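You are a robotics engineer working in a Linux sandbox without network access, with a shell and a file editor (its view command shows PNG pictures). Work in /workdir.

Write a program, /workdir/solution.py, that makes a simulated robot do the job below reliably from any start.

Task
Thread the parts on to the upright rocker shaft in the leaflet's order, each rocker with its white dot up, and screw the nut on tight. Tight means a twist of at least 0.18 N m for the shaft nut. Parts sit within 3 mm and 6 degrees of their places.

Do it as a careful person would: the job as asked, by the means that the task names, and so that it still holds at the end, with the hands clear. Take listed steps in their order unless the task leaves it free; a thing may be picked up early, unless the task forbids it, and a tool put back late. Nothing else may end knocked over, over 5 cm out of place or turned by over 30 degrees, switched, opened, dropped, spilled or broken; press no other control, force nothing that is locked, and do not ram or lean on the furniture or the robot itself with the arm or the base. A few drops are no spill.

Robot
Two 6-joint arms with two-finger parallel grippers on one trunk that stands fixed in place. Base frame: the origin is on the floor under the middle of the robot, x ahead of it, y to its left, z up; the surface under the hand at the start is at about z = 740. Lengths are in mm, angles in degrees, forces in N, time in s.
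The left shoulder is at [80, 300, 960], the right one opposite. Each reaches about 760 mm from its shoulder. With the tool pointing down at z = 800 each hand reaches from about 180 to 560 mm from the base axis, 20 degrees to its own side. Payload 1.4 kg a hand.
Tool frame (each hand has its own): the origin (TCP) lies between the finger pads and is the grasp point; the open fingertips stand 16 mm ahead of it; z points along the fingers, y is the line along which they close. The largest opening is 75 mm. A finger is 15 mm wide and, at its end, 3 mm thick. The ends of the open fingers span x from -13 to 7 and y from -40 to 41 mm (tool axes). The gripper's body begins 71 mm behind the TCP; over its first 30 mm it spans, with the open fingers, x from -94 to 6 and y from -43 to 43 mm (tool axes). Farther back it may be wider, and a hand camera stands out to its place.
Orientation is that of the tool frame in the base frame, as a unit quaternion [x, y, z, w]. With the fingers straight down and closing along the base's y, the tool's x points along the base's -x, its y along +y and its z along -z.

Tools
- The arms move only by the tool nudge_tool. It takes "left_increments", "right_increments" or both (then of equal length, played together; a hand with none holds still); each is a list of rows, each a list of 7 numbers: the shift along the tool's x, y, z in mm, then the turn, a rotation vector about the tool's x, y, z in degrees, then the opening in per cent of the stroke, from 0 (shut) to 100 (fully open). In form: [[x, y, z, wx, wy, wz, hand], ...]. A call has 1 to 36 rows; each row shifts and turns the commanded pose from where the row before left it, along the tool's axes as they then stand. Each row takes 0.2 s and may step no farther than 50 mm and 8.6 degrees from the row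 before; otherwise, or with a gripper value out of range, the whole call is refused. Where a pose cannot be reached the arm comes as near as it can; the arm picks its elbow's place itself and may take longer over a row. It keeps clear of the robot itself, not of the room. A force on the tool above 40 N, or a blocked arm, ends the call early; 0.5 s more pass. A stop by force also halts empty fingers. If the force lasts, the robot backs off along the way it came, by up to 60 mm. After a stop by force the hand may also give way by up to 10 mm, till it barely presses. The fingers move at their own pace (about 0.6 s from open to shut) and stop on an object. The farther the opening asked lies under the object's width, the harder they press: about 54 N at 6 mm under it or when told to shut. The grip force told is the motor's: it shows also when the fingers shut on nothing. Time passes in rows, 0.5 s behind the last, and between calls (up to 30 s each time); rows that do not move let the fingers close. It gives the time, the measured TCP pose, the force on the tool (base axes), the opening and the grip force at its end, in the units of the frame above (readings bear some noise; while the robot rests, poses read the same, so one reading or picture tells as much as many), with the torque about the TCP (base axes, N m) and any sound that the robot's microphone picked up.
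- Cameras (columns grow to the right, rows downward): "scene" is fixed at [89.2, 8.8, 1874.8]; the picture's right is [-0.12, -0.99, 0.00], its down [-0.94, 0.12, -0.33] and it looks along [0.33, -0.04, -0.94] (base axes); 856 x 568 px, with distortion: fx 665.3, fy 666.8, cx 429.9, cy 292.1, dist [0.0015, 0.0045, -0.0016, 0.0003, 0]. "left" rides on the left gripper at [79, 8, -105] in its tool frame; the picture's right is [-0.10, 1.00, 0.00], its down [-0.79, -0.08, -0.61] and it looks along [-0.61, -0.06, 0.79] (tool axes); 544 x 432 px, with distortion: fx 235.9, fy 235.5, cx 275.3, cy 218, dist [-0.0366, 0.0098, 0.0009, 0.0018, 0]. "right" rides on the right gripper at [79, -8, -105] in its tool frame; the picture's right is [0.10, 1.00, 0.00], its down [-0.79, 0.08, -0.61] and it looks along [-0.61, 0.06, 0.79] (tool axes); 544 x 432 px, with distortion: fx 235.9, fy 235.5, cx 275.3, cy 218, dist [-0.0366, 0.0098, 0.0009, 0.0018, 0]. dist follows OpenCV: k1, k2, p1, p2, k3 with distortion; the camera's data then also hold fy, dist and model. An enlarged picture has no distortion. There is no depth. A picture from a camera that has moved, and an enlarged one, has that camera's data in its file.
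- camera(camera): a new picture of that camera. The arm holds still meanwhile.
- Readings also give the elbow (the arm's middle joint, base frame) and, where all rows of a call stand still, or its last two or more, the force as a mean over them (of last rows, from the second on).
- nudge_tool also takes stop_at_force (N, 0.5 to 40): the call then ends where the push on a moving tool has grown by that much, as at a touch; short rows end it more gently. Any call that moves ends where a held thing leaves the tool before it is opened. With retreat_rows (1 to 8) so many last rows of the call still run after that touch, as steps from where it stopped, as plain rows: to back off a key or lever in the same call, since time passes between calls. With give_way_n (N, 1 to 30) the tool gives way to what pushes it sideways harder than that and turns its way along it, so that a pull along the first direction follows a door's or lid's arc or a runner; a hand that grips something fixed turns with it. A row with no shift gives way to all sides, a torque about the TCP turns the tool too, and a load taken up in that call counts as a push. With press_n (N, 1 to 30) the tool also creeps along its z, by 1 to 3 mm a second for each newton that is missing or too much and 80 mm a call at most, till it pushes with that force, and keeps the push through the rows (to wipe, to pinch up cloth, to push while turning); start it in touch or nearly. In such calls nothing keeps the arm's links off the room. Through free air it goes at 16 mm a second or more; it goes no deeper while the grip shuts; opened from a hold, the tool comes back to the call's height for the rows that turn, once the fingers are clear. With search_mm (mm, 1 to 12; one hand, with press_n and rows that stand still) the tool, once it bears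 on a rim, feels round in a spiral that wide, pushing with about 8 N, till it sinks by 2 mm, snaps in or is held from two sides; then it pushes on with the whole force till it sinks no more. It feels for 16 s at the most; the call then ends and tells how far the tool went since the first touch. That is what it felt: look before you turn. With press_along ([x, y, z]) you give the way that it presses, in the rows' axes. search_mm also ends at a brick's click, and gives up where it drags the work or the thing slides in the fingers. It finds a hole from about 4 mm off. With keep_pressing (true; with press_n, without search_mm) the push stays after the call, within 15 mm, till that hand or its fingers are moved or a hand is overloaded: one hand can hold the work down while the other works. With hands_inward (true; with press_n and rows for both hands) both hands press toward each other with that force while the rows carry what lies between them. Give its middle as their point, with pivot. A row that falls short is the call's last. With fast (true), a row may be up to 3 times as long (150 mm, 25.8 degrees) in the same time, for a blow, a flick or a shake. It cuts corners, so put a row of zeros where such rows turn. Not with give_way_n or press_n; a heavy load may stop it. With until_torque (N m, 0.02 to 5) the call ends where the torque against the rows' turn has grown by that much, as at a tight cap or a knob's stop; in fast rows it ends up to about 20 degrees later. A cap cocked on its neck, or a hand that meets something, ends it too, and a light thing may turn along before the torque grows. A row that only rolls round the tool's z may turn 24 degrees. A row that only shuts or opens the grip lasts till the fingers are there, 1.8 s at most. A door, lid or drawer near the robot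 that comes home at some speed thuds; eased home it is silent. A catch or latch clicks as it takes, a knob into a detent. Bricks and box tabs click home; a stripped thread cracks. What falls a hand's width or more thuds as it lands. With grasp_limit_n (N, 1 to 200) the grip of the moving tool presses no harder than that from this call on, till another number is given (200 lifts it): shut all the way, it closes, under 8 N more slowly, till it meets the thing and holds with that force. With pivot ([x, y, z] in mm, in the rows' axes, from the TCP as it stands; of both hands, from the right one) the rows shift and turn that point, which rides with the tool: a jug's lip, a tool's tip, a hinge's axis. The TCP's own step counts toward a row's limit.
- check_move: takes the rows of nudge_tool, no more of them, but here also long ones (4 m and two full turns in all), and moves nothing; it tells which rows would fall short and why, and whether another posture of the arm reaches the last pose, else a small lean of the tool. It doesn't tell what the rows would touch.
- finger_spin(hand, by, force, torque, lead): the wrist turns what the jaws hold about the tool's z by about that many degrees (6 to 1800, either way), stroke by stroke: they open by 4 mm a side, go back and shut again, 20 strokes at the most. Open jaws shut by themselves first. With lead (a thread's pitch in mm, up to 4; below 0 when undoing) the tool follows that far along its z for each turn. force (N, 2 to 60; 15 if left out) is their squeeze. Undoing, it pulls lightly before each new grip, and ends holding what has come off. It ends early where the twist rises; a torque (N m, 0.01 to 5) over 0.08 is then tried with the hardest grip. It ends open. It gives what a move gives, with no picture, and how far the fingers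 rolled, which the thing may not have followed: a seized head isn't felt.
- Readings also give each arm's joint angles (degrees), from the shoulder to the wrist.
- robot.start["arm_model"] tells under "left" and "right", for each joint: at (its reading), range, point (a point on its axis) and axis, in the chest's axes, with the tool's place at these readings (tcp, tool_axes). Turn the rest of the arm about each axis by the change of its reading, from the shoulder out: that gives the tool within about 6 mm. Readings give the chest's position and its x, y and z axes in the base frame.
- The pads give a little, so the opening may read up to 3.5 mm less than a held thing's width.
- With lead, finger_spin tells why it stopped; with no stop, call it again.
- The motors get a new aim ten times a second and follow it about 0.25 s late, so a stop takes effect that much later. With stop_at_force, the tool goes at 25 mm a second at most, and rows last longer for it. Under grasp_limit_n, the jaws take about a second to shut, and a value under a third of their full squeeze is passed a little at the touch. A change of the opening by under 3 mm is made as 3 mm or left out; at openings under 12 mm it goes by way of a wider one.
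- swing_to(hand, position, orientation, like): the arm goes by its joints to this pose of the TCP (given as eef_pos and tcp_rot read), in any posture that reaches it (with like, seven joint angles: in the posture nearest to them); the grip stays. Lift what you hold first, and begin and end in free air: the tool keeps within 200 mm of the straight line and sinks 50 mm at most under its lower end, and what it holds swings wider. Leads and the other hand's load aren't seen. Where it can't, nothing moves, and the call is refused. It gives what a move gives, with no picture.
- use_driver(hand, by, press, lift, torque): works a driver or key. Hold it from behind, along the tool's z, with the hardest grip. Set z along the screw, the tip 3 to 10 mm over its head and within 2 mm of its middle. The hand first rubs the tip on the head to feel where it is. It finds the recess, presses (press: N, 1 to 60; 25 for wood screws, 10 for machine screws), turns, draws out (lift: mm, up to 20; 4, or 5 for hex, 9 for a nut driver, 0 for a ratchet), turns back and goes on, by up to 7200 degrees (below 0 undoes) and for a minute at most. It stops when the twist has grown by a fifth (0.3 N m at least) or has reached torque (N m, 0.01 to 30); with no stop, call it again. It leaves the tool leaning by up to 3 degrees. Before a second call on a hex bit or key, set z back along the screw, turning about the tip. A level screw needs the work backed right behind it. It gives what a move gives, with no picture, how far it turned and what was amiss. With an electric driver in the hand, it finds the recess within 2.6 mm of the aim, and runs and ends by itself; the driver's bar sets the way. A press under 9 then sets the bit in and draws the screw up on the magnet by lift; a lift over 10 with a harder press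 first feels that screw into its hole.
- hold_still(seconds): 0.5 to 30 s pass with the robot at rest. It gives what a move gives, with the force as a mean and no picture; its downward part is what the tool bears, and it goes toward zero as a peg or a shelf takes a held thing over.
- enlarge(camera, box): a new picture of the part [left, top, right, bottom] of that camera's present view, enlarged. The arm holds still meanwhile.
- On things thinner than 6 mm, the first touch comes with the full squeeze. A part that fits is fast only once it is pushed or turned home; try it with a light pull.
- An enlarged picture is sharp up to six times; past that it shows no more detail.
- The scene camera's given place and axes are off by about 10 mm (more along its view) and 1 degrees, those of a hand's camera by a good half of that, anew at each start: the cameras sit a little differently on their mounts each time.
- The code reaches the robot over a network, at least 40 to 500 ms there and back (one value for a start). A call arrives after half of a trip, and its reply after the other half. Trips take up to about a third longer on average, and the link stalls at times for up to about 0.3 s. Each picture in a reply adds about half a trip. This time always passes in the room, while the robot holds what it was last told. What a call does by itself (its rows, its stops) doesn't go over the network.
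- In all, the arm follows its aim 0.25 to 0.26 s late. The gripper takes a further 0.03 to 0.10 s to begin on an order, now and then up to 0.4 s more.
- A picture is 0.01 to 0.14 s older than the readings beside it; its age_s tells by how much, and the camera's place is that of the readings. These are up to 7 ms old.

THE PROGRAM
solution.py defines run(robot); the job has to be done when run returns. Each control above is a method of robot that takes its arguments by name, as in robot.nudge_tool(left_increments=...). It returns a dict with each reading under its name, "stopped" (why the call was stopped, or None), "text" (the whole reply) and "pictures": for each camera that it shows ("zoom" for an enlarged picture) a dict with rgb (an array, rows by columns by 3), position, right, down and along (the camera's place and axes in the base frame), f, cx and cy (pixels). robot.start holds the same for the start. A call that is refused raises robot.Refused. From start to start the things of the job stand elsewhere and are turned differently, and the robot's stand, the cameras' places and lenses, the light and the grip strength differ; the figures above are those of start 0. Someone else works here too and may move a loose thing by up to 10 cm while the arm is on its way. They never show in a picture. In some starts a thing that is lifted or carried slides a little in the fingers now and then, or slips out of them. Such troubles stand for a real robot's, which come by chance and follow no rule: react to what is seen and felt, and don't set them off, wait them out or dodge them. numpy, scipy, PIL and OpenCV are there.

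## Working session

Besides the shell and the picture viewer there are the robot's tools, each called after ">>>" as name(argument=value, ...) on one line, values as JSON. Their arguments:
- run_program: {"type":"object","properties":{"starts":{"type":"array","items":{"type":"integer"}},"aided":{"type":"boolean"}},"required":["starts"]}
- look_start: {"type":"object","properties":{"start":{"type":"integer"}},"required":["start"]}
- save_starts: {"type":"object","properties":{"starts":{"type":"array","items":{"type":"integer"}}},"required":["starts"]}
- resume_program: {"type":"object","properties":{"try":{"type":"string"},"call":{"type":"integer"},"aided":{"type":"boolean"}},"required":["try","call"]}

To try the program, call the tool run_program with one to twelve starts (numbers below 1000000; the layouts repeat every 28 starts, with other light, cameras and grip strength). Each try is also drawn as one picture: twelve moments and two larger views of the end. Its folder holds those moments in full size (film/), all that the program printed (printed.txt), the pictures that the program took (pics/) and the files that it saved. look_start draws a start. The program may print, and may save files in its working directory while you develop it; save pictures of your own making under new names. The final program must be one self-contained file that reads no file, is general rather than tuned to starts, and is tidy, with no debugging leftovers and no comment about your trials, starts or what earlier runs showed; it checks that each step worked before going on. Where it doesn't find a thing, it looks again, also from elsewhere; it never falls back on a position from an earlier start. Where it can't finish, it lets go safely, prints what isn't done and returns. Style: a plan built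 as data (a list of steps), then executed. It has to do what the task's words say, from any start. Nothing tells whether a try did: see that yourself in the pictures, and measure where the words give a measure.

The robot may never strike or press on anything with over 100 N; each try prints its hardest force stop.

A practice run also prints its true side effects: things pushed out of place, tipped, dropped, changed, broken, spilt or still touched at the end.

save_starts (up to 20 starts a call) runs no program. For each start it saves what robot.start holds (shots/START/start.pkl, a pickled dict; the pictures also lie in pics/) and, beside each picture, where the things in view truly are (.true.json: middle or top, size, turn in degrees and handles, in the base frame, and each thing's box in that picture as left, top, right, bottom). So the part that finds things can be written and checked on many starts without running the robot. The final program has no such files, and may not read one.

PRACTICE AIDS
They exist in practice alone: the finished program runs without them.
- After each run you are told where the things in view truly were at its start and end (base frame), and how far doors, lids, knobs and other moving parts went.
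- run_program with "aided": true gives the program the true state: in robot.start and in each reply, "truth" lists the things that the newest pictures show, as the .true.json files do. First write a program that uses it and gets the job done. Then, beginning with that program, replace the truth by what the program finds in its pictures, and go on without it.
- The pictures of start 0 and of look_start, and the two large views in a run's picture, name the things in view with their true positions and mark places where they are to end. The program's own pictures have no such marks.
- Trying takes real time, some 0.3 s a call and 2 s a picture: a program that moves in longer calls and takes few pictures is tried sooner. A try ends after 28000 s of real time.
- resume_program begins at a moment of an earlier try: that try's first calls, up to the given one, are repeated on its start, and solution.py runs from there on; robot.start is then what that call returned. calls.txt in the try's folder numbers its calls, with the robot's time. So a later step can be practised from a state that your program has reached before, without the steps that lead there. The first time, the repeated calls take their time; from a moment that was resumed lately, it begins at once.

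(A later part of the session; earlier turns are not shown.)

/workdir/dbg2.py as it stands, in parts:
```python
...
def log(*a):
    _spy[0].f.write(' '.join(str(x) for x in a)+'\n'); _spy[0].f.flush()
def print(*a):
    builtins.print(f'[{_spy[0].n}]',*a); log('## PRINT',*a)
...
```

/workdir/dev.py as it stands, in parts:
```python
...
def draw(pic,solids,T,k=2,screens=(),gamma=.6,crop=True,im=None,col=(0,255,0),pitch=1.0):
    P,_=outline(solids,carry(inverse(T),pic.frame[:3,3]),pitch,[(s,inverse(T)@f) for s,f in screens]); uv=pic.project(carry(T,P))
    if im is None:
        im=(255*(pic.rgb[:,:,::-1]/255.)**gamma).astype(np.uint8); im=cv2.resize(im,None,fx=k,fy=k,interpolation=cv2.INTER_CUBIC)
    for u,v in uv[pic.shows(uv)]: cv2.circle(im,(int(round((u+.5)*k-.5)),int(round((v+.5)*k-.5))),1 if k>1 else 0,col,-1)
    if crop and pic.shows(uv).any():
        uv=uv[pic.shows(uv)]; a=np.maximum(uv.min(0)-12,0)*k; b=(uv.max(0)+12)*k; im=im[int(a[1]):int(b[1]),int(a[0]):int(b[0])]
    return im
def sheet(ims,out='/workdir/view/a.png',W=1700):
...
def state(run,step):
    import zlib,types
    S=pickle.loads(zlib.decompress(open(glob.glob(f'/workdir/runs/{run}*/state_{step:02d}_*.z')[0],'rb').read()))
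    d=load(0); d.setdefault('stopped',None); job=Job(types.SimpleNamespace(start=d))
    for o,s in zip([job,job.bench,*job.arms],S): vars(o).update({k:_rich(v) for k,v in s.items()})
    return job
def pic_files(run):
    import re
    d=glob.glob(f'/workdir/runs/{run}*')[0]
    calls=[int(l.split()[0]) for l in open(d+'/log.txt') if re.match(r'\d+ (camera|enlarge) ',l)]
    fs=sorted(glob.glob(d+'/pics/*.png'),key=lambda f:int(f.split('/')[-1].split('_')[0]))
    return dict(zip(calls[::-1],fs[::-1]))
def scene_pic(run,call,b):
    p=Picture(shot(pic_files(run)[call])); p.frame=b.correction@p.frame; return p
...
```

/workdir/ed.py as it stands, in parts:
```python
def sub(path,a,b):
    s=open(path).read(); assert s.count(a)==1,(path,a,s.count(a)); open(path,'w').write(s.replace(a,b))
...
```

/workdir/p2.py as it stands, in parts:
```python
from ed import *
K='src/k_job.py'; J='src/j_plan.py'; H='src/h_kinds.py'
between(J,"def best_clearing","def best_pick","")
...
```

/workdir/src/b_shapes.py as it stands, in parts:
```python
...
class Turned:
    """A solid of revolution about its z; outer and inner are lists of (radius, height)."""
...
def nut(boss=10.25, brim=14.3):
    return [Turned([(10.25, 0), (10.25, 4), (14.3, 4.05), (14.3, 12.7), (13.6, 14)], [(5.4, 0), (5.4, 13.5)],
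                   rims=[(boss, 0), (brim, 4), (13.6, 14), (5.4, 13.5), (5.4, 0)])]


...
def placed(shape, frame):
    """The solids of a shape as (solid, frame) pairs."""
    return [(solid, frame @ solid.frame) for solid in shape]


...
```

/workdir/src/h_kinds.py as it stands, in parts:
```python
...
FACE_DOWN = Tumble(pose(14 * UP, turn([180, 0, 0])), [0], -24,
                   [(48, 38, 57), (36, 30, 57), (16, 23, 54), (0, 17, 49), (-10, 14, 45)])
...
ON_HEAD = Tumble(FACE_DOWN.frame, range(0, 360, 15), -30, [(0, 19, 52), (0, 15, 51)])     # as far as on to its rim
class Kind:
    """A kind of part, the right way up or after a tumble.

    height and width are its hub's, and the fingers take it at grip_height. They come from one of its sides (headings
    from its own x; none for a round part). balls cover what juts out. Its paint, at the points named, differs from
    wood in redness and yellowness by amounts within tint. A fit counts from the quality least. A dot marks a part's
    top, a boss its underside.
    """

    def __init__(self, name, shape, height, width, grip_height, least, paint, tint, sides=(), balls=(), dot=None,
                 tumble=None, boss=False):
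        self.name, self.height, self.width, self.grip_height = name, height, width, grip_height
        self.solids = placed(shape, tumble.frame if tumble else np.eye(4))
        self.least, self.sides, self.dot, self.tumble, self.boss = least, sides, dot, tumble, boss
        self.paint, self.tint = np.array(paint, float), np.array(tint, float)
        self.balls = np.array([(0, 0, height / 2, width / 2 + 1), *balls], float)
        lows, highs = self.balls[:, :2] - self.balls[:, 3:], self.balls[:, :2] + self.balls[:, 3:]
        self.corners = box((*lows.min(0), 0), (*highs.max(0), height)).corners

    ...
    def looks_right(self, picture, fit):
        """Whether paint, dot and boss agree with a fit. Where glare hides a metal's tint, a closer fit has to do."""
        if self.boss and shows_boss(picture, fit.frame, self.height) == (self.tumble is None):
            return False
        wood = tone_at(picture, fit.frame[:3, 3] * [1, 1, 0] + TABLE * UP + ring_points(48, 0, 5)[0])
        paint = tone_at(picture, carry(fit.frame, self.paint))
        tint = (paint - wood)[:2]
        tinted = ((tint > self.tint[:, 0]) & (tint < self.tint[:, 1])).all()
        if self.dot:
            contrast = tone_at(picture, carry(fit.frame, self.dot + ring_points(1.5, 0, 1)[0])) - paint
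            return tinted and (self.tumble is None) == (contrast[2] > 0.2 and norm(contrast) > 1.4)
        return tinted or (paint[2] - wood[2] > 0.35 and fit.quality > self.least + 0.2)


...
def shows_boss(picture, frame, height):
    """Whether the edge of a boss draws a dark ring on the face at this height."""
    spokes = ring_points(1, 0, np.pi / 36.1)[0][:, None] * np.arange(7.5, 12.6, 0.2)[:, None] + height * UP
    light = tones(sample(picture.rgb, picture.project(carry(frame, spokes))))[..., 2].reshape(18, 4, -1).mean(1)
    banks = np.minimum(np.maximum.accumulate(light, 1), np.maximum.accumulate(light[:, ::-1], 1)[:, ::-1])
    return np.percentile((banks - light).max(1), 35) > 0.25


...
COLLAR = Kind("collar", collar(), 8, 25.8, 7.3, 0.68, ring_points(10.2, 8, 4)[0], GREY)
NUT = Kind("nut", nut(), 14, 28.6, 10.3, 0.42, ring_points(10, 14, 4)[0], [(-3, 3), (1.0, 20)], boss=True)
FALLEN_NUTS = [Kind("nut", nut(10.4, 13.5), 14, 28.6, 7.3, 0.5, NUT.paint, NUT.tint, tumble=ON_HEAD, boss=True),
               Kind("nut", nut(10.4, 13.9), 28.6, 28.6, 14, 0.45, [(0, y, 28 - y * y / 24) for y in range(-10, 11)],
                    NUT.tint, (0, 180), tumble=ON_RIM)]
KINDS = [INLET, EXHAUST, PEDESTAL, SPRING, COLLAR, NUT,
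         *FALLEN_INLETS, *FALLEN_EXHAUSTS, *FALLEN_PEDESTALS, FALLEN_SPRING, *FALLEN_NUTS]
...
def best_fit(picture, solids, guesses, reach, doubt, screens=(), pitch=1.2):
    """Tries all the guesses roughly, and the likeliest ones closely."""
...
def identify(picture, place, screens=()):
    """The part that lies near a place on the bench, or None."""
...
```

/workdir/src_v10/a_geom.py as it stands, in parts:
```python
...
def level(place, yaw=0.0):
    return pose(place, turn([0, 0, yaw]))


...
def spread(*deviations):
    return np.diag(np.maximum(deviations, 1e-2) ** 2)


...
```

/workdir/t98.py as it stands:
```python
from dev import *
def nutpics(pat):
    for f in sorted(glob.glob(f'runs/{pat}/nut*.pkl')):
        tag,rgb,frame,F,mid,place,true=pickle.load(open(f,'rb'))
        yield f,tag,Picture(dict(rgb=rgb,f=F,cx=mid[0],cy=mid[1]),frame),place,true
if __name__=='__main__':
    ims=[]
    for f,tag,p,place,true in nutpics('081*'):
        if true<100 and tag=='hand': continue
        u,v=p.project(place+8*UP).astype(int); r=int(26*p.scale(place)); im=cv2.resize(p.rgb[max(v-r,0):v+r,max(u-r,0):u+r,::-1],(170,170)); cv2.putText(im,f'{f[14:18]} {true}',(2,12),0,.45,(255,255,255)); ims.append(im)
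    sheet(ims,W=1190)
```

```bash
cd /workdir && r=083_start1017; grep -n "Q " runs/$r/log.txt | cut -c1-150; grep "stack nut" runs/$r/log.txt | awk '{print substr($0,length($0)-70)}'; cat dev.py | head -40; cat t101.py | head -40
```

```text
129:Q scene 0 [(0.86, 1), (0.4, 0), (0.5, 0)]
210:Q scene 0 [(0.84, 1), (0.44, 0), (0.53, 1)]
253:Q scene 0 [(0.86, 1), (0.52, 0), (0.42, 1)]
351:Q scene 0 [(0.84, 1), (0.5, 0), (0.44, 1)]
395:Q scene 90 [(0.32, 1), (0.41, 1), (0.77, 1)]
432:Q scene 90 [(0.4, 1), (0.38, 0), (0.81, 1)]
533:Q scene 180 [(0.85, 0), (0.58, 0), (0.46, 0)]
', 925.0, -84.0, 0), ('exh', 941.0, -85.0, 0), ('end', 952.0, 66.0, 0)]
941.0, -85.0, 0), ('end', 952.0, 66.0, 0), ('sha', 972.0, -113.0, 180)]
941.0, -90.0, 0), ('end', 952.0, 62.0, 0), ('sha', 963.0, -135.0, 180)]
import glob,pickle,json,sys,time
for f in sorted(glob.glob('/workdir/src/[a-y]_*.py')): exec(compile(open(f).read(),f,'exec'))
np.set_printoptions(precision=2,suppress=True,linewidth=200)
def draw(pic,solids,T,k=2,screens=(),gamma=.6,crop=True,im=None,col=(0,255,0),pitch=1.0):
    P,_=outline(solids,carry(inverse(T),pic.frame[:3,3]),pitch,[(s,inverse(T)@f) for s,f in screens]); uv=pic.project(carry(T,P))
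    if im is None:
        im=(255*(pic.rgb[:,:,::-1]/255.)**gamma).astype(np.uint8); im=cv2.resize(im,None,fx=k,fy=k,interpolation=cv2.INTER_CUBIC)
    for u,v in uv[pic.shows(uv)]: cv2.circle(im,(int(round((u+.5)*k-.5)),int(round((v+.5)*k-.5))),1 if k>1 else 0,col,-1)
    if crop and pic.shows(uv).any():
        uv=uv[pic.shows(uv)]; a=np.maximum(uv.min(0)-12,0)*k; b=(uv.max(0)+12)*k; im=im[int(a[1]):int(b[1]),int(a[0]):int(b[0])]
    return im
def sheet(ims,out='/workdir/view/a.png',W=1700):
    rows=[[]]
    for im in ims:
        if sum(i.shape[1] for i in rows[-1])+im.shape[1]>W and rows[-1]: rows.append([])
        rows[-1].append(im[:,:W])
    o=[]
    for r in rows:
        H=max(i.shape[0] for i in r); x=np.hstack([np.pad(i,((0,H-i.shape[0]),(0,0),(0,0))) for i in r]); o.append(np.pad(x,((0,0),(0,W-x.shape[1]),(0,0))))
    cv2.imwrite(out,np.vstack(o))
def load(s): return pickle.load(open(f'/workdir/shots/{s}/start.pkl','rb'))
def truth(s,c='scene'): return json.load(open(f'/workdir/shots/{s}/pics/000_{c}.true.json'))['things']
SH={'exhaust rocker':(rocker(36),(3.5,0)),'inlet rocker':(rocker(32),(1.5,0)),'shaft pedestal':(pedestal(),(0,-9)),'end collar':(collar(),(0,0)),'shaft nut':(nut(),(0,0)),'spacer spring':(spring(),(0,0))}
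def tpose(t): return level([*t['centre'][:2],740],t['yaw'])@pose(-np.r_[SH[t['name']][1],0])
def tplate(s):
    if s%28==23: return level([340,-370,740],-135)
    c=[t['centre'] for t in truth(s%28) if t['name']=='new spacer'][0]; return level([c[0]+60,c[1]+370,740],-90)
def shot(path):
    d=json.load(open(path.replace('.png','.json'))); d['rgb']=cv2.imread(path)[:,:,::-1]; return d
def scatter(x,y,c=None,title='',size=(480,300),yr=None):
    x,y=np.array(x,float),np.array(y,float); W,H=size; im=np.full((H,W,3),255,np.uint8); x0,x1=x.min(),x.max()+1e-9; y0,y1=yr or (y.min(),y.max()+1e-9)
    X=lambda v:int(40+(v-x0)/(x1-x0)*(W-50)); Y=lambda v:int(H-20-(v-y0)/(y1-y0)*(H-40))
    for v in np.linspace(y0,y1,7): cv2.line(im,(40,Y(v)),(W,Y(v)),(220,220,220)); cv2.putText(im,f'{v:.1f}',(0,Y(v)+4),0,.38,(0,0,0))
    for v in np.linspace(x0,x1,5): cv2.putText(im,f'{v:.1f}',(X(v)-22,H-4),0,.38,(0,0,0))
    for i in range(len(x)):
        t=0 if c is None else float(np.clip(c[i],-1,1)); cv2.circle(im,(X(x[i]),Y(y[i])),2,(int(128-127*t),int(150*(1-abs(t))),int(128+127*t)),-1)
    cv2.putText(im,title,(50,14),0,.5,(0,0,0)); return im
def _rich(x):
    if isinstance(x,tuple) and x and isinstance(x[0],str) and x[0]=='Part': return Part([k for k in KINDS if k.name==x[1]][int(x[3]) if len(x)>3 else 0],x[2],*x[4:])
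    if isinstance(x,list): return [_rich(y) for y in x]
from t98 import *
from collections import Counter
C=Counter()
for f,tag,p,place,true in nutpics('0[78]*'):
    if tag=='scene':
        r=identify(p,place); C[true,r and KINDS.index(r.kind)]+=1
print(C)
```

```bash
cd /workdir && cat t98.py; sed -n 100,135p src/b_shapes.py; cat > t102.py <<'E'
from t98 import *
ims=[]
for f,tag,p,place,true in nutpics('0[78]*'):
    if tag=='scene' and true and true>130:
        row=[]
        for kind in [NUT,FALLEN_NUTS[0]]:
            fit=best_fit(p,kind.solids,[level(place,0)],25,spread(20,20,0,0,0,20))
            row.append((round(fit.quality,2),bool(shows_boss(p,fit.frame,14)),bool(kind.looks_right(p,fit)),(fit.frame[:2,3]-place[:2]).round(1)))
            ims.append(draw(p,kind.solids,fit.frame,2))
        print(f,row)
sheet(ims)
E
python3 t102.py
```

```text
from dev import *
def nutpics(pat):
    for f in sorted(glob.glob(f'runs/{pat}/nut*.pkl')):
        tag,rgb,frame,F,mid,place,true=pickle.load(open(f,'rb'))
        yield f,tag,Picture(dict(rgb=rgb,f=F,cx=mid[0],cy=mid[1]),frame),place,true
if __name__=='__main__':
    ims=[]
    for f,tag,p,place,true in nutpics('081*'):
        if true<100 and tag=='hand': continue
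        u,v=p.project(place+8*UP).astype(int); r=int(26*p.scale(place)); im=cv2.resize(p.rgb[max(v-r,0):v+r,max(u-r,0):u+r,::-1],(170,170)); cv2.putText(im,f'{f[14:18]} {true}',(2,12),0,.45,(255,255,255)); ims.append(im)
    sheet(ims,W=1190)
            Turned([(2.8, -12.4), (2.8, 13.3)], frame=across)]


def pedestal():
    holes = [Spot(3.35, pose((x, y, 9), turn([90, 0, 0]))) for x in (-18, 18) for y in (-23.9, -32.1)]
    return [bush(13.6, 18, 0.6, 1.0, [(13.6, 0.6), (13, 18), (13.6, 17.4), (7.4, 1), (7.4, 17), (8.4, 18)]),
            prism([(9, -10), (12, -24), (-12, -24), (-9, -10)], 0, 18),
            bevelled((24, 4, 9), 1.0, pose((0, -28, 9)))] + holes


def spring():
    return [Turned([(10.65, 0.4), (10.65, 19.5)], [(7.5, 0.4), (7.5, 19.5)])]


def collar():
    return [Turned([(12.9, 0.2), (12.9, 7.8)], [(7.5, 0.2), (7.5, 7.8)])]


def nut(boss=10.25, brim=14.3):
    return [Turned([(10.25, 0), (10.25, 4), (14.3, 4.05), (14.3, 12.7), (13.6, 14)], [(5.4, 0), (5.4, 13.5)],
                   rims=[(boss, 0), (brim, 4), (13.6, 14), (5.4, 13.5), (5.4, 0)])]


SEAT, SHOULDER, THREAD_START, TIP = 30.0, 213.7, 224.5, 230.7


def plate():
    bolts = [Turned([(5.8, 10.3), (5.8, 15.7), (2.8, 15.8), (2.8, 18.5)], frame=pose((x, y, 0)),
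                    rims=[(5.8, 10.3), (5.8, 15.7), (2.8, 18.5)]) for x in (-38.9, 38.9) for y in (-28.9, 28.9)]
    slab = Block([(x * (49.8 - inset), y * (39.8 - inset), z) for x in (1, -1) for y in (1, -1)
                  for inset, z in ((0, 0.5), (0, 7.5), (2.5, 10.3))])
    return [slab, Turned([(16.85, 10.3), (16.85, 23.5)]), Turned([(11.7, 23.5), (11.7, 29.6)])] + bolts


def shaft(start=SEAT):
    return [Turned([(6.92, start), (6.92, SHOULDER), (4.7, SHOULDER + 2.4), (4.7, TIP - 2.5), (3.7, TIP)],
runs/081_start1001/nut063.pkl [(np.float64(0.89), True, False, array([0.1, 0. ])), (np.float64(0.83), True, True, array([0.9, 1.3]))]
runs/081_start1007/nut065.pkl [(np.float64(0.75), True, False, array([-0.,  0.])), (np.float64(0.83), True, True, array([ 0.2, -0.7]))]
runs/081_start1017/nut056.pkl [(np.float64(0.85), True, False, array([ 0.1, -0. ])), (np.float64(0.74), True, True, array([ 1.2, -0.8]))]
runs/082_start1007/nut059.pkl [(np.float64(0.75), True, False, array([-0.1,  0.8])), (np.float64(0.8), True, True, array([0.1, 0.1]))]
runs/082_start393/nut113.pkl [(np.float64(0.8), True, False, array([ 4.5, 13.3])), (np.float64(0.72), False, False, array([ 4.3, 15.2]))]
runs/083_start1003/nut055.pkl [(np.float64(0.76), True, False, array([-0.6,  0.4])), (np.float64(0.84), True, True, array([0., 0.]))]
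runs/083_start1017/nut126.pkl [(np.float64(0.85), True, False, array([-6.4, -0.4])), (np.float64(0.58), False, False, array([-5.5, -1.6]))]
```

View /workdir/view/a.png

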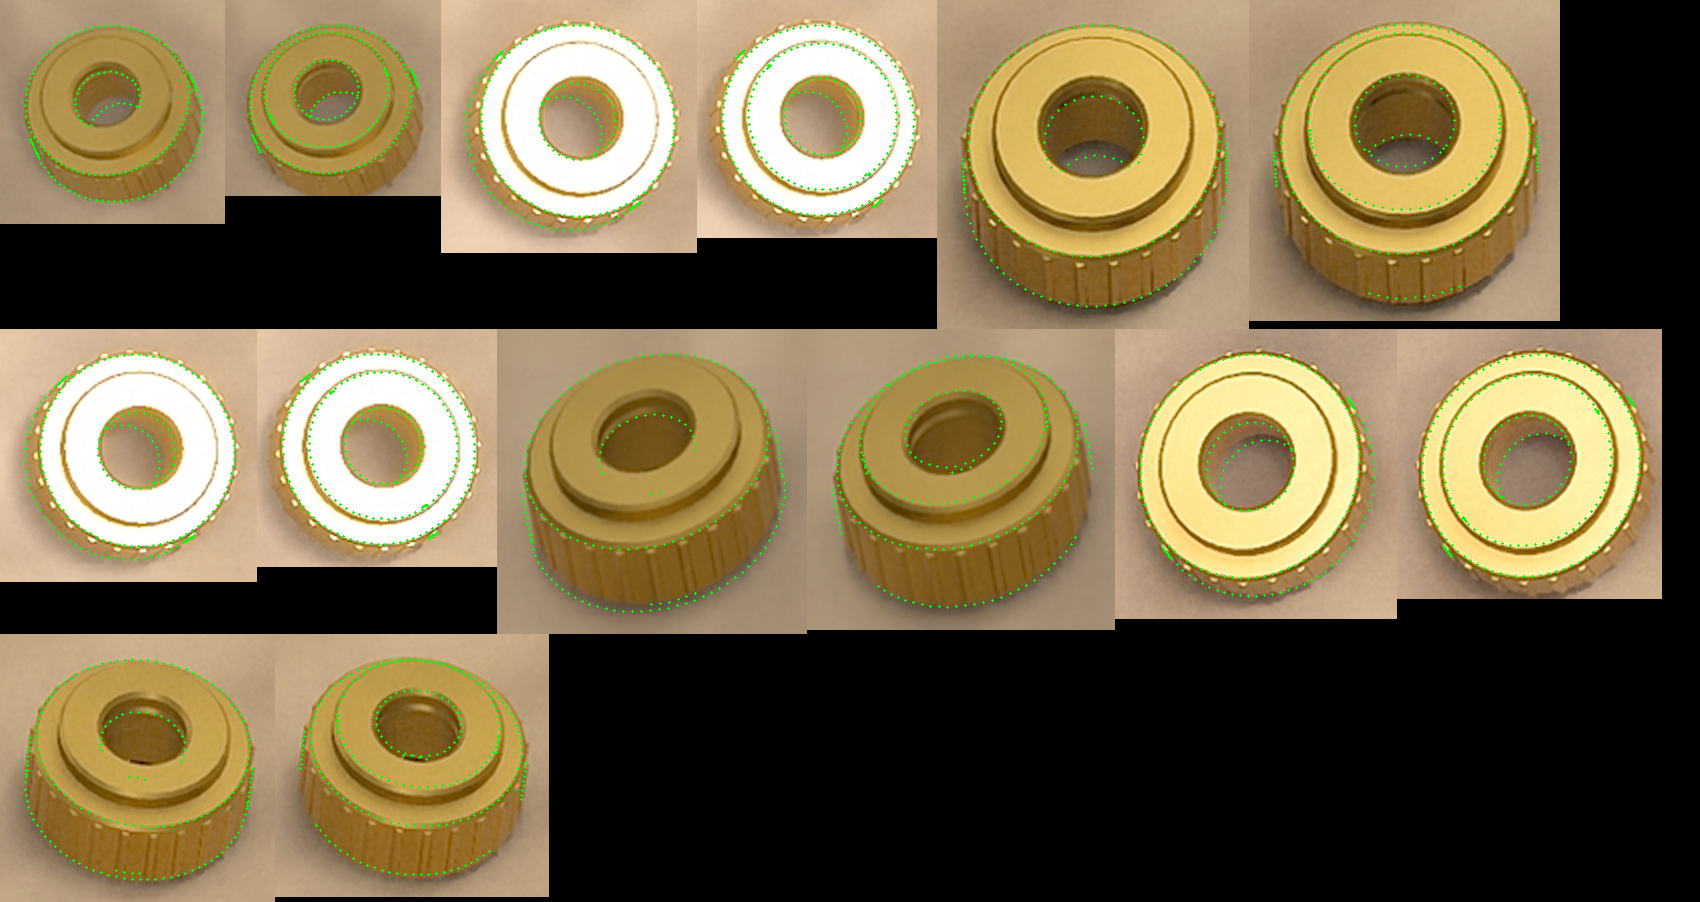

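```bash
cd /workdir && sed -n 1,75p src/b_shapes.py; cat > t103.py <<'E'
from t98 import *
from multiprocessing import Pool
P=[(f,tag,p,place) for f,tag,p,place,true in nutpics('0[78]*') if true and true>130]
print([(f[5:19],t) for f,t,_,_ in P])
def shape(low,boss,brim):
    return placed([Turned([(boss, low), (boss, 4), (14.3, 4.05), (14.3, 12.7), (13.6, 14)], [(5.4, low), (5.4, 13.5)], rims=[(boss, low), (brim, 4), (13.6, 14), (5.4, 13.5), (5.4, low)])],FACE_DOWN.frame)
def ev(a):
    S=shape(*a); out=[]
    for f,tag,p,place in P:
        fit=best_fit(p,S,[level(place,0)],25,spread(20,20,0,0,0,20) if tag=='scene' else spread(8,8,2,1,1,20)); out.append((round(float(fit.quality),2),int(shows_boss(p,fit.frame,11))))
    return a,out
with Pool(8) as pool:
    for a,out in pool.map(ev,list(itertools.product([0,1,1.5,2],[10.25,10.6],[13.6,14.0]))): print(a,round(np.mean([o[0] for o in out]),3),' '.join(f'{q}{"+" if b else "-"}' for q,b in out))
E
python3 t103.py
```

```text
# ---------------------------------------------------------------- shapes

def line_points(a, b, pitch):
    count = max(1, int(round(norm(b - a) / pitch)))
    share = (np.arange(count)[:, None] + 0.5) / count
    return a + share * (b - a), np.tile(unit(b - a), (count, 1))


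def ring_points(radius, height, pitch):
    angle = np.linspace(0, 2 * np.pi, max(10, int(2 * np.pi * radius / pitch)), endpoint=False)
    c, s = np.cos(angle), np.sin(angle)
    return np.c_[radius * c, radius * s, np.full_like(c, height)], np.c_[-s, c, 0 * c]


class Turned:
    """A solid of revolution about its z; outer and inner are lists of (radius, height)."""

    def __init__(self, outer, inner=None, frame=np.eye(4), rims=None):
        self.outer = np.array(outer, float)
        self.inner = None if inner is None else np.array(inner, float)
        self.frame = frame
        self.rims = list(outer) + list(inner or []) if rims is None else rims

    def edges(self, eye, pitch):
        found = [ring_points(r, h, pitch) for r, h in self.rims]
        away, bearing = np.hypot(eye[0], eye[1]), np.arctan2(eye[1], eye[0])
        for (r0, h0), (r1, h1) in zip(self.outer, self.outer[1:]):
            cosine = (r0 + (r1 - r0) / (h1 - h0) * (eye[2] - h0)) / (away + 1e-9)
            if abs(cosine) < 1 and h1 - h0 > 1.5:
                for angle in bearing + np.arccos(cosine) * np.array([1, -1]):
                    c, s = np.cos(angle), np.sin(angle)
                    found.append(line_points(np.array([r0 * c, r0 * s, h0]), np.array([r1 * c, r1 * s, h1]), pitch))
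        return found

    def holds(self, points):
        radius, height = np.hypot(points[..., 0], points[..., 1]), points[..., 2]
        inside = (height > self.outer[0, 1] + 0.05) & (height < self.outer[-1, 1] - 0.05)
        inside &= radius < np.interp(height, self.outer[:, 1], self.outer[:, 0]) - 0.1
        if self.inner is not None:
            inside &= radius > np.interp(height, self.inner[:, 1], self.inner[:, 0]) + 0.1
        return inside


class Block:
    """The convex hull of some corners."""

    def __init__(self, corners, frame=np.eye(4), drawn=True):
        self.corners, self.frame = np.array(corners, float), frame
        hull = ConvexHull(self.corners)
        self.planes = np.unique(hull.equations.round(5), axis=0)
        self.creases = [self.corners[np.delete(hull.simplices[i], k)]
                        for i, others in enumerate(hull.neighbors) for k, j in enumerate(others)
                        if drawn and i < j and hull.equations[i, :3] @ hull.equations[j, :3] < 0.95]

    def edges(self, eye, pitch):
        return [line_points(a, b, pitch) for a, b in self.creases if norm(b - a) > 2.5]

    def holds(self, points):
        return (points @ self.planes[:, :3].T + self.planes[:, 3]).max(-1) < -0.05


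class Spot:
    """A painted circle in its xy plane."""

    def __init__(self, radius, frame):
        self.radius, self.frame = radius, frame

    def edges(self, eye, pitch):
        return [ring_points(self.radius, 0.0, pitch)]

    def holds(self, points):
        return np.zeros(points.shape[:-1], bool)


[('081_start1001/', 'scene'), ('081_start1001/', 'hand'), ('081_start1001/', 'hand'), ('081_start1007/', 'scene'), ('081_start1017/', 'scene'), ('082_start1007/', 'scene'), ('082_start393/n', 'scene'), ('083_start1003/', 'scene'), ('083_start1017/', 'scene')]
(0, 10.25, 13.6) 0.731 0.83+ 0.84+ 0.7+ 0.77+ 0.64+ 0.73+ 0.73+ 0.71+ 0.63+
(0, 10.25, 14.0) 0.614 0.72+ 0.49+ 0.61+ 0.61+ 0.74+ 0.56+ 0.63+ 0.55+ 0.62+
(0, 10.6, 13.6) 0.797 0.88+ 0.82+ 0.88+ 0.82+ 0.81+ 0.81+ 0.7+ 0.83+ 0.62+
(0, 10.6, 14.0) 0.684 0.75+ 0.8+ 0.62+ 0.68+ 0.67+ 0.64+ 0.69+ 0.57+ 0.74+
(1, 10.25, 13.6) 0.749 0.88+ 0.77+ 0.59+ 0.83+ 0.69+ 0.8+ 0.74+ 0.82+ 0.62+
(1, 10.25, 14.0) 0.613 0.74+ 0.53+ 0.62+ 0.52+ 0.72+ 0.53+ 0.63+ 0.49+ 0.74+
(1, 10.6, 13.6) 0.81 0.88+ 0.84+ 0.88+ 0.82+ 0.82+ 0.81+ 0.69+ 0.83+ 0.72+
(1, 10.6, 14.0) 0.673 0.75+ 0.53+ 0.63+ 0.73+ 0.68+ 0.7+ 0.61+ 0.64+ 0.79+
(1.5, 10.25, 13.6) 0.76 0.87+ 0.71+ 0.62+ 0.83+ 0.74+ 0.81+ 0.82+ 0.76+ 0.68+
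(1.5, 10.25, 14.0) 0.57 0.73+ 0.49+ 0.41+ 0.53+ 0.62+ 0.52+ 0.62+ 0.51+ 0.7+
(1.5, 10.6, 13.6) 0.81 0.88+ 0.82+ 0.86+ 0.83+ 0.77+ 0.79+ 0.78+ 0.81+ 0.75+
(1.5, 10.6, 14.0) 0.643 0.73+ 0.52+ 0.61+ 0.71+ 0.61+ 0.67+ 0.56+ 0.64+ 0.74+
(2, 10.25, 13.6) 0.732 0.88+ 0.67+ 0.62+ 0.76+ 0.73+ 0.76+ 0.77+ 0.73+ 0.67+
(2, 10.25, 14.0) 0.562 0.77+ 0.51+ 0.47+ 0.57+ 0.51+ 0.52+ 0.62+ 0.49+ 0.6+
(2, 10.6, 13.6) 0.807 0.86+ 0.84+ 0.88+ 0.81+ 0.76+ 0.81+ 0.72+ 0.83+ 0.75+
(2, 10.6, 14.0) 0.657 0.74+ 0.62+ 0.67+ 0.67+ 0.61+ 0.7+ 0.64+ 0.65+ 0.61+
```

```bash
cd /workdir && cat t99.py t100.py | cut -c1-260
```

```text
from t98 import *
import re
from multiprocessing import Pool
def ringed(picture, frame):
    spokes = ring_points(1, 0, 2*np.pi/72.1)[0][:, None] * np.arange(7.5, 12.6, 0.2)[:, None] + 14 * UP
    light = tones(sample(picture.rgb, picture.project(carry(frame, spokes))))[..., 2].reshape(18, 4, -1).mean(1)
    banks = np.minimum(np.maximum.accumulate(light, 1), np.maximum.accumulate(light[:, ::-1], 1)[:, ::-1])
    return np.percentile((banks - light).max(1), 35)
def both(p,place,tag='scene'):
    o=[]
    for kind in (NUT,FALLEN_NUTS[0],FALLEN_NUTS[1]):
        fit=best_fit(p,kind.solids,[level(place,y) for y in (range(0,360,10) if kind.sides else [0])],25,spread(20,20,0,0,0,20) if tag=='scene' else spread(8,8,2,1,1,20)); o+=[fit.quality,ringed(p,fit.frame)]
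    return o[:5]
def one(d):
    run=d.split('/')[1]; out=[]
    try: pf=pic_files(run); b=state(run,4).bench
    except Exception: return out
    last=None
    for l in open(d+'/log.txt'):
        m=re.match(r"(\d+) enlarge (.*scene)?",l)
        if m: last=int(m[1]) if m[2] else None
        m=re.match(r"## lump \[ *(-?\d+)\. +(-?\d+)\.\] \('nut'",l)
        if m and last in pf and len(out)<2: out.append((run,both(scene_pic(run,last,b),np.array([int(m[1]),int(m[2]),740.]))))
    return out
if __name__=='__main__':
    for f,tag,p,place,true in nutpics('081*'):
        if true>100: print(f[14:18],tag,true,np.array(both(p,place,tag)))
    A=np.array([both(p,place,tag) for f,tag,p,place,true in nutpics('0[78]*') if true<20]); print('exp upright',len(A),A.min(0),A.max(0))
    R=sum(Pool(4).map(one,sorted(glob.glob('runs/0[3-6]*')+glob.glob('runs/07[0-7]*'))),[])
    A=np.array([r[1] for r in R]); print(len(A),len({r[0][4:] for r in R}),'min',A.min(0),'med',np.median(A,0),'max',A.max(0))
    for r in sorted(R,key=lambda r:-r[1][1])[:5]+sorted(R,key=lambda r:r[1][0]-r[1][4])[:4]: print(r[0],np.array(r[1]))
from t98 import *
P=[x for x in nutpics('081*') if x[4]>45]
def model(a,b,c):
    return [Turned([(10.25, 0), (10.25, 4), (14.3, 4.05), (14.3, 12.7), (13.6, 14)], [(5.4, 0), (5.4, 13.5)], rims=[(a, 0), (b, 4.0), (13.6, 14), (5.4, 13.5), (c, 0)])]
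for a,b,c in [(10.25,14.3,5.4),(10.25,13.7,5.4),(10.25,13.4,5.4),(10,13.7,5.4),(10.5,13.7,5.4),(10.25,13.7,5.7),(10.25,13.7,5.2)]:
    q=[]
    for f,tag,p,place,true in P:
        S=placed(model(a,b,c),ON_HEAD.frame if true>100 else ON_RIM.frame)
        q.append(best_fit(p,S,[level(place,y) for y in (range(0,360,10) if true<100 else [0])],25,spread(20,20,0,0,0,20) if tag=='scene' else spread(8,8,2,1,1,20)).quality)
    print(a,b,c,np.array(q))
print([(x[1],x[4]) for x in P])
```

```bash
cd /workdir && python3 - <<'E'
from ed import sub
p='src/h_kinds.py'
sub(p,"""A fit counts from the quality least. A dot marks a part's
    top, a boss its underside.""","""A fit counts from the quality least. A dot marks a part's
    top; a boss, looked for at the height given, marks its underside.""")
sub(p,"tumble=None, boss=False):","tumble=None, boss=None):")
sub(p,"shows_boss(picture, fit.frame, self.height) ==","shows_boss(picture, fit.frame, self.boss) ==")
sub(p,"(1.0, 20)], boss=True)","(1.0, 20)], boss=14)")
sub(p,"nut(10.4, 13.5), 14, 28.6, 7.3, 0.5, NUT.paint, NUT.tint, tumble=ON_HEAD, boss=True)","nut(10.6, 13.6), 14, 28.6, 7.3, 0.5, NUT.paint, NUT.tint, tumble=ON_HEAD, boss=11.5)")
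E
cat > t104.py <<'E'
from t98 import *
import re
from collections import Counter
from multiprocessing import Pool
def one(d):
    run=d.split('/')[1]; out=[]
    try: pf=pic_files(run); b=state(run,4).bench
    except Exception: return out
    last=None
    for l in open(d+'/log.txt'):
        m=re.match(r"(\d+) enlarge (.*scene)?",l)
        if m: last=int(m[1]) if m[2] else None
        m=re.match(r"## lump \[ *(-?\d+)\. +(-?\d+)\.\] \('nut'",l)
        if m and last in pf and len(out)<1:
            r=identify(scene_pic(run,last,b),np.array([int(m[1]),int(m[2]),740.])); out.append((run,r and KINDS.index(r.kind)))
    return out
def two(a):
    f,tag,p,place,true=a; r=identify(p,place); return (true,r and KINDS.index(r.kind)),f
with Pool(8) as pool:
    R=pool.map(two,[a for a in nutpics('0[78]*') if a[1]=='scene' and a[3] is not None]); print(Counter(r[0] for r in R)); print([r for r in R if r[0][1] is None])
    R=sum(pool.map(one,sorted(glob.glob('runs/0[3-6]*')+glob.glob('runs/07[0-7]*'))),[]); print(Counter(r[1] for r in R),[r for r in R if r[1]!=5])
E
time python3 t104.py
```

```text
Counter({(0, 5): 50, (90, 16): 15, (180, 15): 5, (153, 15): 2})
[]
Counter({5: 18}) []
real	3m47.794s
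user	7m21.616s
sys	0m2.219s
```

```bash
cd /workdir && cat wr.sh; grep -n "def wring" -A14 src/f_arm.py; for r in runs/07[56]*; do echo -n "$(basename $r) $(grep -c 'fast' $r/calls.txt); "; done
```

```text
#!/bin/bash
for d in runs/$1*; do echo ${d:5} $(grep -E "WRING|AFTER" $d/log.txt | sed -E "s/[(',)]//g; s/\.0\b//g; s/## //; s/before.*//; s/end -?[0-9]+ //; s/WRING/|/; s/AFTER//" | tr '\n' ' ' | cut -c1-230); done
180:    def wring(self, poses, **options):
181-        """Turns the load clockwise through these poses; gives the twist at the end, or that which stopped it."""
182-        if self.follow(poses, 17.0, free=False, **options):
183-            return self.torque[2]
184-        if "until_torque" in options and "torque" in self.hitch:
185-            return options["until_torque"]
186-        raise Trouble(f"the {self.name} hand was stopped: {self.hitch}")
187-
188-    def miss(self, target):
189-        return difference(target, self.pose)
190-
191-    def settle(self, target, within=(1.5, 1.5, 1.5)):
192-        """Tries until the hand is about so near the target along x, y and z."""
193-        for _ in range(5):
194-            if norm(self.miss(target)[:3] / within) < 1:
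--
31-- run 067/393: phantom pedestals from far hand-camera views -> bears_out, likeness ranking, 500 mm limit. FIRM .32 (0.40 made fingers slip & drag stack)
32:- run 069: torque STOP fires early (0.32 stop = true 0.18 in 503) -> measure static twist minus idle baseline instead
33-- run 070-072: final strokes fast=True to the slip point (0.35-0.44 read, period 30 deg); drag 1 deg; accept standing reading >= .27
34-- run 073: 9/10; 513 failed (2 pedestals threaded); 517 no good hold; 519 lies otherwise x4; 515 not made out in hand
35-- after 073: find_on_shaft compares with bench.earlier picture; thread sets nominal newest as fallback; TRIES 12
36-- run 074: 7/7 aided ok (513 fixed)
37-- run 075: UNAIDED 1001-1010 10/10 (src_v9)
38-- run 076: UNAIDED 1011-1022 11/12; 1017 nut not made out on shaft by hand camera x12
075_start1001 0; 075_start1002 0; 075_start1003 0; 075_start1004 0; 075_start1005 0; 075_start1006 0; 075_start1007 0; 075_start1008 0; 075_start1009 0; 075_start1010 0; 076_start1011 0; 076_start1012 0; 076_start1013 0; 076_start1014 0; 076_start1015 0; 076_start1016 0; 076_start1017 0; 076_start1018 0; 076_start1019 0; 076_start1020 0; 076_start1021 0; 076_start1022 0; 
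```

```bash
cd /workdir && for n in 072 073 074 082 083; do ./wr.sh $n | cut -c1-200; done; tail -3 runs/076_start1022/calls.txt | cut -c1-200
```

```text
072_start503 | 1 None 0.16 gf 54.2 | 1 None 0.2 gf 53.9 | 1 None 0.27 gf 53.3 | 1 None 0.31 gf 54 | 1 None 0.4 gf 54 | 1 None 0.34 gf 54.1 | 1 None 0.43 gf 54.3 | 1 None 0.44 gf 53.9 | 1 None 0.36 gf 
073_start512 | 16 0.15 0.15 gf 49.4 [exh -88 sha 160] | 4 None 0.31 gf 49 [exh -90 sha 105]
073_start513
073_start514 | 16 0.15 0.15 gf 59.5 [exh -89 sha -115] | 4 None 0.43 gf 60.1 [exh -91 sha -172]
073_start515 | 16 0.15 0.15 gf 54 [exh -89 sha 102] | 4 None 0.15 gf 53.8 [exh -89 sha 65] | 4 None 0.34 gf 54.2 [exh -90 sha 64]
073_start516 | 16 0.15 0.15 gf 59.6 [exh -88 sha -103] | 4 None 0.42 gf 60 [exh -89 sha -150]
073_start517 | 16 0.15 0.15 gf 49.9 [exh -89 sha -143] | 4 None 0.33 gf 49.8 [exh -90 sha 165]
073_start518 | 16 0.15 0.15 gf 56.9 [exh -88 sha -125] | 4 None 0.49 gf 57.3 [exh -90 sha -161]
073_start519 | 16 0.15 0.15 gf 50.3 [exh -88 sha -18] | 4 None 0.39 gf 50.2 [exh -89 sha -76]
073_start520 | 16 0.15 0.15 gf 52.9 [exh -88 sha 141] | 4 None 0.4 gf 53.2 [exh -89 sha 102]
073_start527 | 16 0.15 0.15 gf 58.9 [exh -133 sha 38] | 4 None 0.34 gf 59.1 [exh -135 sha -20]
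074_start513 | 16 0.15 0.15 gf 57.7 [exh -88 sha 71] | 4 None 0.35 gf 57.7 [exh -90 sha 14]
074_start521 | 16 0.15 0.15 gf 59.2 [exh -88 sha 167] | 4 None 0.31 gf 58.8 [exh -90 sha 104]
074_start522 | 16 0.15 0.15 gf 55.2 [exh -86 sha -175] | 4 None 0.33 gf 55.6 [exh -87 sha 138]
074_start523 | 16 0.15 0.15 gf 58.7 [exh -89 sha 51] | 4 None 0.51 gf 58.8 [exh -90 sha 8]
074_start524 | 16 0.15 0.15 gf 54.5 [exh -89 sha 108] | 4 None 0.14 gf 54.1 [exh -90 sha 62] | 4 None 0.33 gf 54.3 [exh -91 sha 48]
074_start525 | 16 0.15 0.15 gf 51.6 [exh -88 sha 155] | 4 None 0.26 gf 51 [exh -90 sha 96] | 4 None 0.4 gf 51.1 [exh -92 sha 57]
074_start526 | 16 0.15 0.15 gf 60.3 [exh -88 sha -144] | 4 None 0.33 gf 60 [exh -90 sha 158]
082_start1003
082_start1007 | 16 0.15 0.15 gf 54.2 [exh -88 sha 90] | 4 None 0.27 gf 53.9 [exh -90 sha 36]
082_start1017 | 16 0.15 0.15 gf 58.2 [exh -87 sha -41] | 4 None 0.44 gf 58 [exh -89 sha -103]
082_start393 | 15 0.15 0.15 gf 51.5 [exh -90 sha -1] | 4 None 0.26 gf 51 [exh -92 sha -49] | 4 None 0.25 gf 51 [exh -94 sha -83] | 3 None 0.26 gf 51.2 [exh -95 sha -94] | 4 None 0.42 gf 47.8 [exh -97 
083_start1003 | 16 0.15 0.15 gf 59.4 [exh -134 sha 22] | 4 None 0.25 gf 58.7 [exh -135 sha -27] | 4 None 0.6 gf 58.9 [exh -138 sha -64]
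083_start1017 | 16 0.15 0.15 gf 58.4 [exh -87 sha -74] | 4 None 0.51 gf 57.9 [exh -90 sha -135]
775 1947.9 s nudge_tool
776 1948.0 s camera
777 1948.1 s enlarge
```

```bash
cd /workdir && grep -n "blocked" runs/082_start393/log.txt | cut -c1-330 | head; grep -l "forearm" runs/*/printed.txt; cat src/e_room.py | sed -n 1,95p; cat src/d_reach.py
```

```text
182:81 t267.4 left rows19 g0 {} pos[446.4, 54.2, 805.9] o26.0 gf50.9 F[4.6, -1.1, -0.3] T[-0.07, -0.04, 0.04] heard=None stop=stopped in row 13 (left hand): the arm was blocked (forearm on something outside); the commanded pose is now the measured one
185:## PRINT x: the left hand was stopped: stopped in row 13 (left hand): the arm was blocked (forearm on something outside); the commanded pose is now the measured one
290:121 t425.2 left rows19 g0 {} pos[383.4, 8.0, 808.9] o26.5 gf51.0 F[-1.2, 1.9, -0.7] T[-0.04, 0.13, -0.04] heard=None stop=stopped in row 8 (left hand): the arm was blocked; the commanded pose is now the measured one
293:## PRINT x: the left hand was stopped: stopped in row 8 (left hand): the arm was blocked; the commanded pose is now the measured one
397:161 t587.9 left rows19 g0 {} pos[458.6, 46.9, 809.5] o26.5 gf51.2 F[7.3, -4.0, -1.5] T[0.07, 0.07, 0.04] heard=None stop=stopped in row 13 (left hand): the arm was blocked (forearm on something outside); the commanded pose is now the measured one
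400:## PRINT x: the left hand was stopped: stopped in row 13 (left hand): the arm was blocked (forearm on something outside); the commanded pose is now the measured one
runs/009_start2/printed.txt
runs/082_start393/printed.txt


# ---------------------------------------------------------------- keeping clear

TABLE, LINK_RADIUS, WRIST_MOTOR = 740.0, 48.0, 60.0
FINGER_EDGE = np.array([[5.6, 25.7, -56], [5.2, 7.6, -11.7], [5.2, 2.6, 16], [4.5, 0.1, 15.5], [-5.7, 0, 15.6],
                        [-18.6, 0.1, 1.3], [-48.6, 2.1, -32.1]])


def box(low, high):
    return Block(list(itertools.product(*zip(low, high))), drawn=False)


@functools.lru_cache(None)
def fingers(opening):
    tip = [(5.2, 0, 16), (5.2, 2.6, 16), (-5.7, 0, 16), (-5.7, 2.6, 16)]
    waist = [(x, y, -11.7) for x in (5.2, -30.5) for y in (0, 7.6)]
    root = [(x, y, -58) for x in (5.6, -90) for y in (0, 25.7)]
    return [Block((np.array(corners) + [0, opening / 2, 0]) * [1, sign, 1], drawn=False)
            for sign in (1, -1) for corners in (tip + waist, waist + root)]


PALM = box((-94, -43, -101), (6, 43, -58))
CAMERA, LENS = box((6, -22, -120), (93, 22, -90)), np.array([79.0, 0.0, -105.0])
HAND_BODY = [PALM, CAMERA, box((-78, -34, -200), (-10, 34, -100))]
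TRUNK = box((-300, -460, 0), (172, 460, 885))


def gap_to(block, points):
    return (points @ block.planes[:, :3].T + block.planes[:, 3]).max(-1)


def body_gap(side, poses):
    """For each pose of a hand its gap to the trunk, and that of its camera to its own shoulder and upper arm."""
    corners = np.vstack([hull.corners for hull in (CAMERA, PALM, *fingers(48))])
    corners = np.einsum("nij,mj->nmi", poses[:, :3, :3], corners) + poses[:, None, :3, 3]
    shoulder, elbow = np.split(posture(side, poses)[1][:, 1:3], 2, 1)
    upper_arm = shoulder + np.linspace(0, 1, 9)[:, None] * (elbow - shoulder)
    lens = poses[:, :3, 3] + poses[:, :3, :3] @ LENS
    return np.minimum(gap_to(TRUNK, corners).min(1), norm(upper_arm - lens[:, None]).min(1) - 95)


def arm_hulls(side, frame):
    """Sets of corners whose convex hulls cover an arm that has its hand in this pose."""
    _, (foot, shoulder, elbow, knuckle, wrist, _), axes = posture(side, frame)
    crook = elbow + 60 * np.cross(unit(knuckle - elbow), axes[2])
    links = [(foot - 70 * UP, shoulder), (shoulder, elbow), (elbow, crook, knuckle),
             (knuckle, wrist + WRIST_MOTOR * axes[4], wrist)]
    ball = LINK_RADIUS * unit(np.array(list(itertools.product((-1, 0, 1), repeat=3))))
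    return ([np.vstack([joint + ball for joint in link]) for link in links]
            + [carry(frame, hull.corners) for hull in HAND_BODY + fingers(75)])


class Room:
    """What the hands keep clear of: the bench top, balls (x, y, z, radius) and blocks."""

    def __init__(self, balls, blocks, top):
        self.balls, self.blocks, self.top = np.vstack(balls), blocks, top
        self.tree = cKDTree(self.balls[:, :3])

    def inland(self, poses):
        """How far from the edge of the bench these poses are."""
        return self.top[cell_of(poses[..., :3, 3])]

    def gap(self, balls):
        return (norm(balls[:, None, :3] - self.balls[:, :3]) - balls[:, 3:] - self.balls[:, 3]).min()

    def clearance(self, side, poses, opening, load=()):
        """For each pose of the hand the least gap between the arm, with its load, and the room."""
        _, joints, axes = posture(side, poses)
        elbow, knuckle, wrist = np.split(joints[:, 2:5], 3, 1)
        motor = wrist + WRIST_MOTOR * axes[:, 4:5]
        forearm = elbow + np.linspace(0, 1, 7)[:, None] * (knuckle - elbow)
        links = np.concatenate([forearm, wrist, motor, (knuckle + motor) / 2], 1)
        distance, nearest = self.tree.query(links)
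        gaps = [(distance - self.balls[nearest, 3]).min(1) - LINK_RADIUS]
        gaps += [gap_to(block, links).min(1) - LINK_RADIUS for block in self.blocks]
        middles = poses[:, :3, 3] - 75 * poses[:, :3, 2]
        pairs = cKDTree(middles).sparse_distance_matrix(self.tree, 165, output_type="ndarray")
        which, balls = pairs["i"], self.balls[pairs["j"]]
        local = np.einsum("ni,nij->nj", balls[:, :3] - poses[which, :3, 3], poses[which, :3, :3])
        for hulls, allowance in ((fingers(round(opening)), 14), (HAND_BODY + list(load), 0)):
            for hull in hulls:
                corners = np.einsum("nij,mj->nmi", poses[:, :3, :3], hull.corners) + poses[:, None, :3, 3]
                gaps += [gap_to(block, corners).min(1) for block in self.blocks]
                gaps.append(corners[..., 2].min(1) - TABLE + allowance)
                np.minimum.at(gaps[0], which, gap_to(hull, local) - balls[:, 3])
        return np.min(gaps, 0)


def to_polar(side, frame):
    """A pose as distance, bearing and height from the arm's foot, and heading, lean and roll from that bearing."""
    x, y, z = frame[:3, 3] - foot_of(side)
    bearing = np.degrees(np.arctan2(y, x))
    heading, pitch, roll = Rotation.from_matrix(frame[:3, :3] * [-1, 1, -1]).as_euler("ZYX", degrees=True)


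# ---------------------------------------------------------------- reach

SIDES = {"left": 1, "right": -1}
UPPER_ARM, FOREARM, WRIST_DROP = 264.0, 252.3, 74.0
WRIST = np.array([-43.9, 0.0, -166.2])
PAD = np.array([1.2, 0.0, 12.0])
JOINT_LOW = np.array([-140, -80, 32, -82, 12, -112])
JOINT_HIGH = np.array([140, 110, 165, 82, 168, 112])


def foot_of(side):
    """Where an arm's first axis meets the height of the shoulders."""
    return np.array([60.0, 300.0 * side, 960.0])


def hand_pose(place, heading, lean):
    """Poses of a hand whose fingers point down and, by the lean, out along the heading."""
    place = np.asarray(place, float)
    heading, lean, _ = np.broadcast_arrays(np.radians(heading), np.radians(lean), place[..., 0])
    ahead = np.stack([np.cos(heading), np.sin(heading), 0 * heading], -1)
    c, s = np.cos(lean)[..., None], np.sin(lean)[..., None]
    result = np.tile(np.eye(4), heading.shape + (1, 1))
    result[..., :3, 0], result[..., :3, 1] = -c * ahead - s * UP, np.cross(UP, ahead)
    result[..., :3, 2], result[..., :3, 3] = s * ahead - c * UP, place
    return result


def grip_pose(point, heading, lean):
    """Poses of a hand that has a point between the ends of its fingers."""
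    poses = hand_pose(point, heading, lean)
    poses[..., :3, 3] -= poses[..., :3, :3] @ PAD
    return poses


def posture(side, poses):
    """For tool poses: the six joint angles, and a point on and the direction of each joint's axis."""
    x, z = poses[..., :3, 0], poses[..., :3, 2]
    foot = foot_of(side) + 0 * z
    wrist = poses[..., :3, 3] + poses[..., :3, :3] @ WRIST
    out = unit((wrist - foot) * [1, 1, 0])
    across = np.cross(UP, out)
    tilt_axis = unit(np.cross(z, across))
    knuckle, shoulder = wrist + WRIST_DROP * np.cross(tilt_axis, across), foot + 20 * out

    def dot(a, b):
        return (a * b).sum(-1)

    def slope(vector):
        return np.arctan2(vector[..., 2], dot(vector, out))

    span = norm(knuckle - shoulder)
    upper, lower = (np.arccos(np.clip((a * a + span ** 2 - b * b) / (2 * a * span), -1, 1))
                    for a, b in ((UPPER_ARM, FOREARM), (FOREARM, UPPER_ARM)))
    rise, fall = slope(knuckle - shoulder) + upper, slope(knuckle - shoulder) - lower
    elbow = shoulder + UPPER_ARM * (np.cos(rise)[..., None] * out + np.sin(rise)[..., None] * UP)
    angles = np.degrees(np.stack([-side * np.arctan2(out[..., 1], out[..., 0]), -rise, rise - fall,
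                                  fall - slope(tilt_axis), side * np.arcsin(dot(z, across)),
                                  side * np.arctan2(dot(x, np.cross(z, tilt_axis)), -dot(x, tilt_axis))], -1))
    return (angles + [0, 90, 13.75, 76.2, 90, 0], np.stack([foot, shoulder, elbow, knuckle, wrist, wrist], -2),
            np.stack([UP + 0 * z, across, across, across, tilt_axis, z], -2))


def freedom(angles):
    """Degrees left to the nearest end of a joint's working range."""
    return np.minimum(angles - JOINT_LOW, JOINT_HIGH - angles).min(-1)
```

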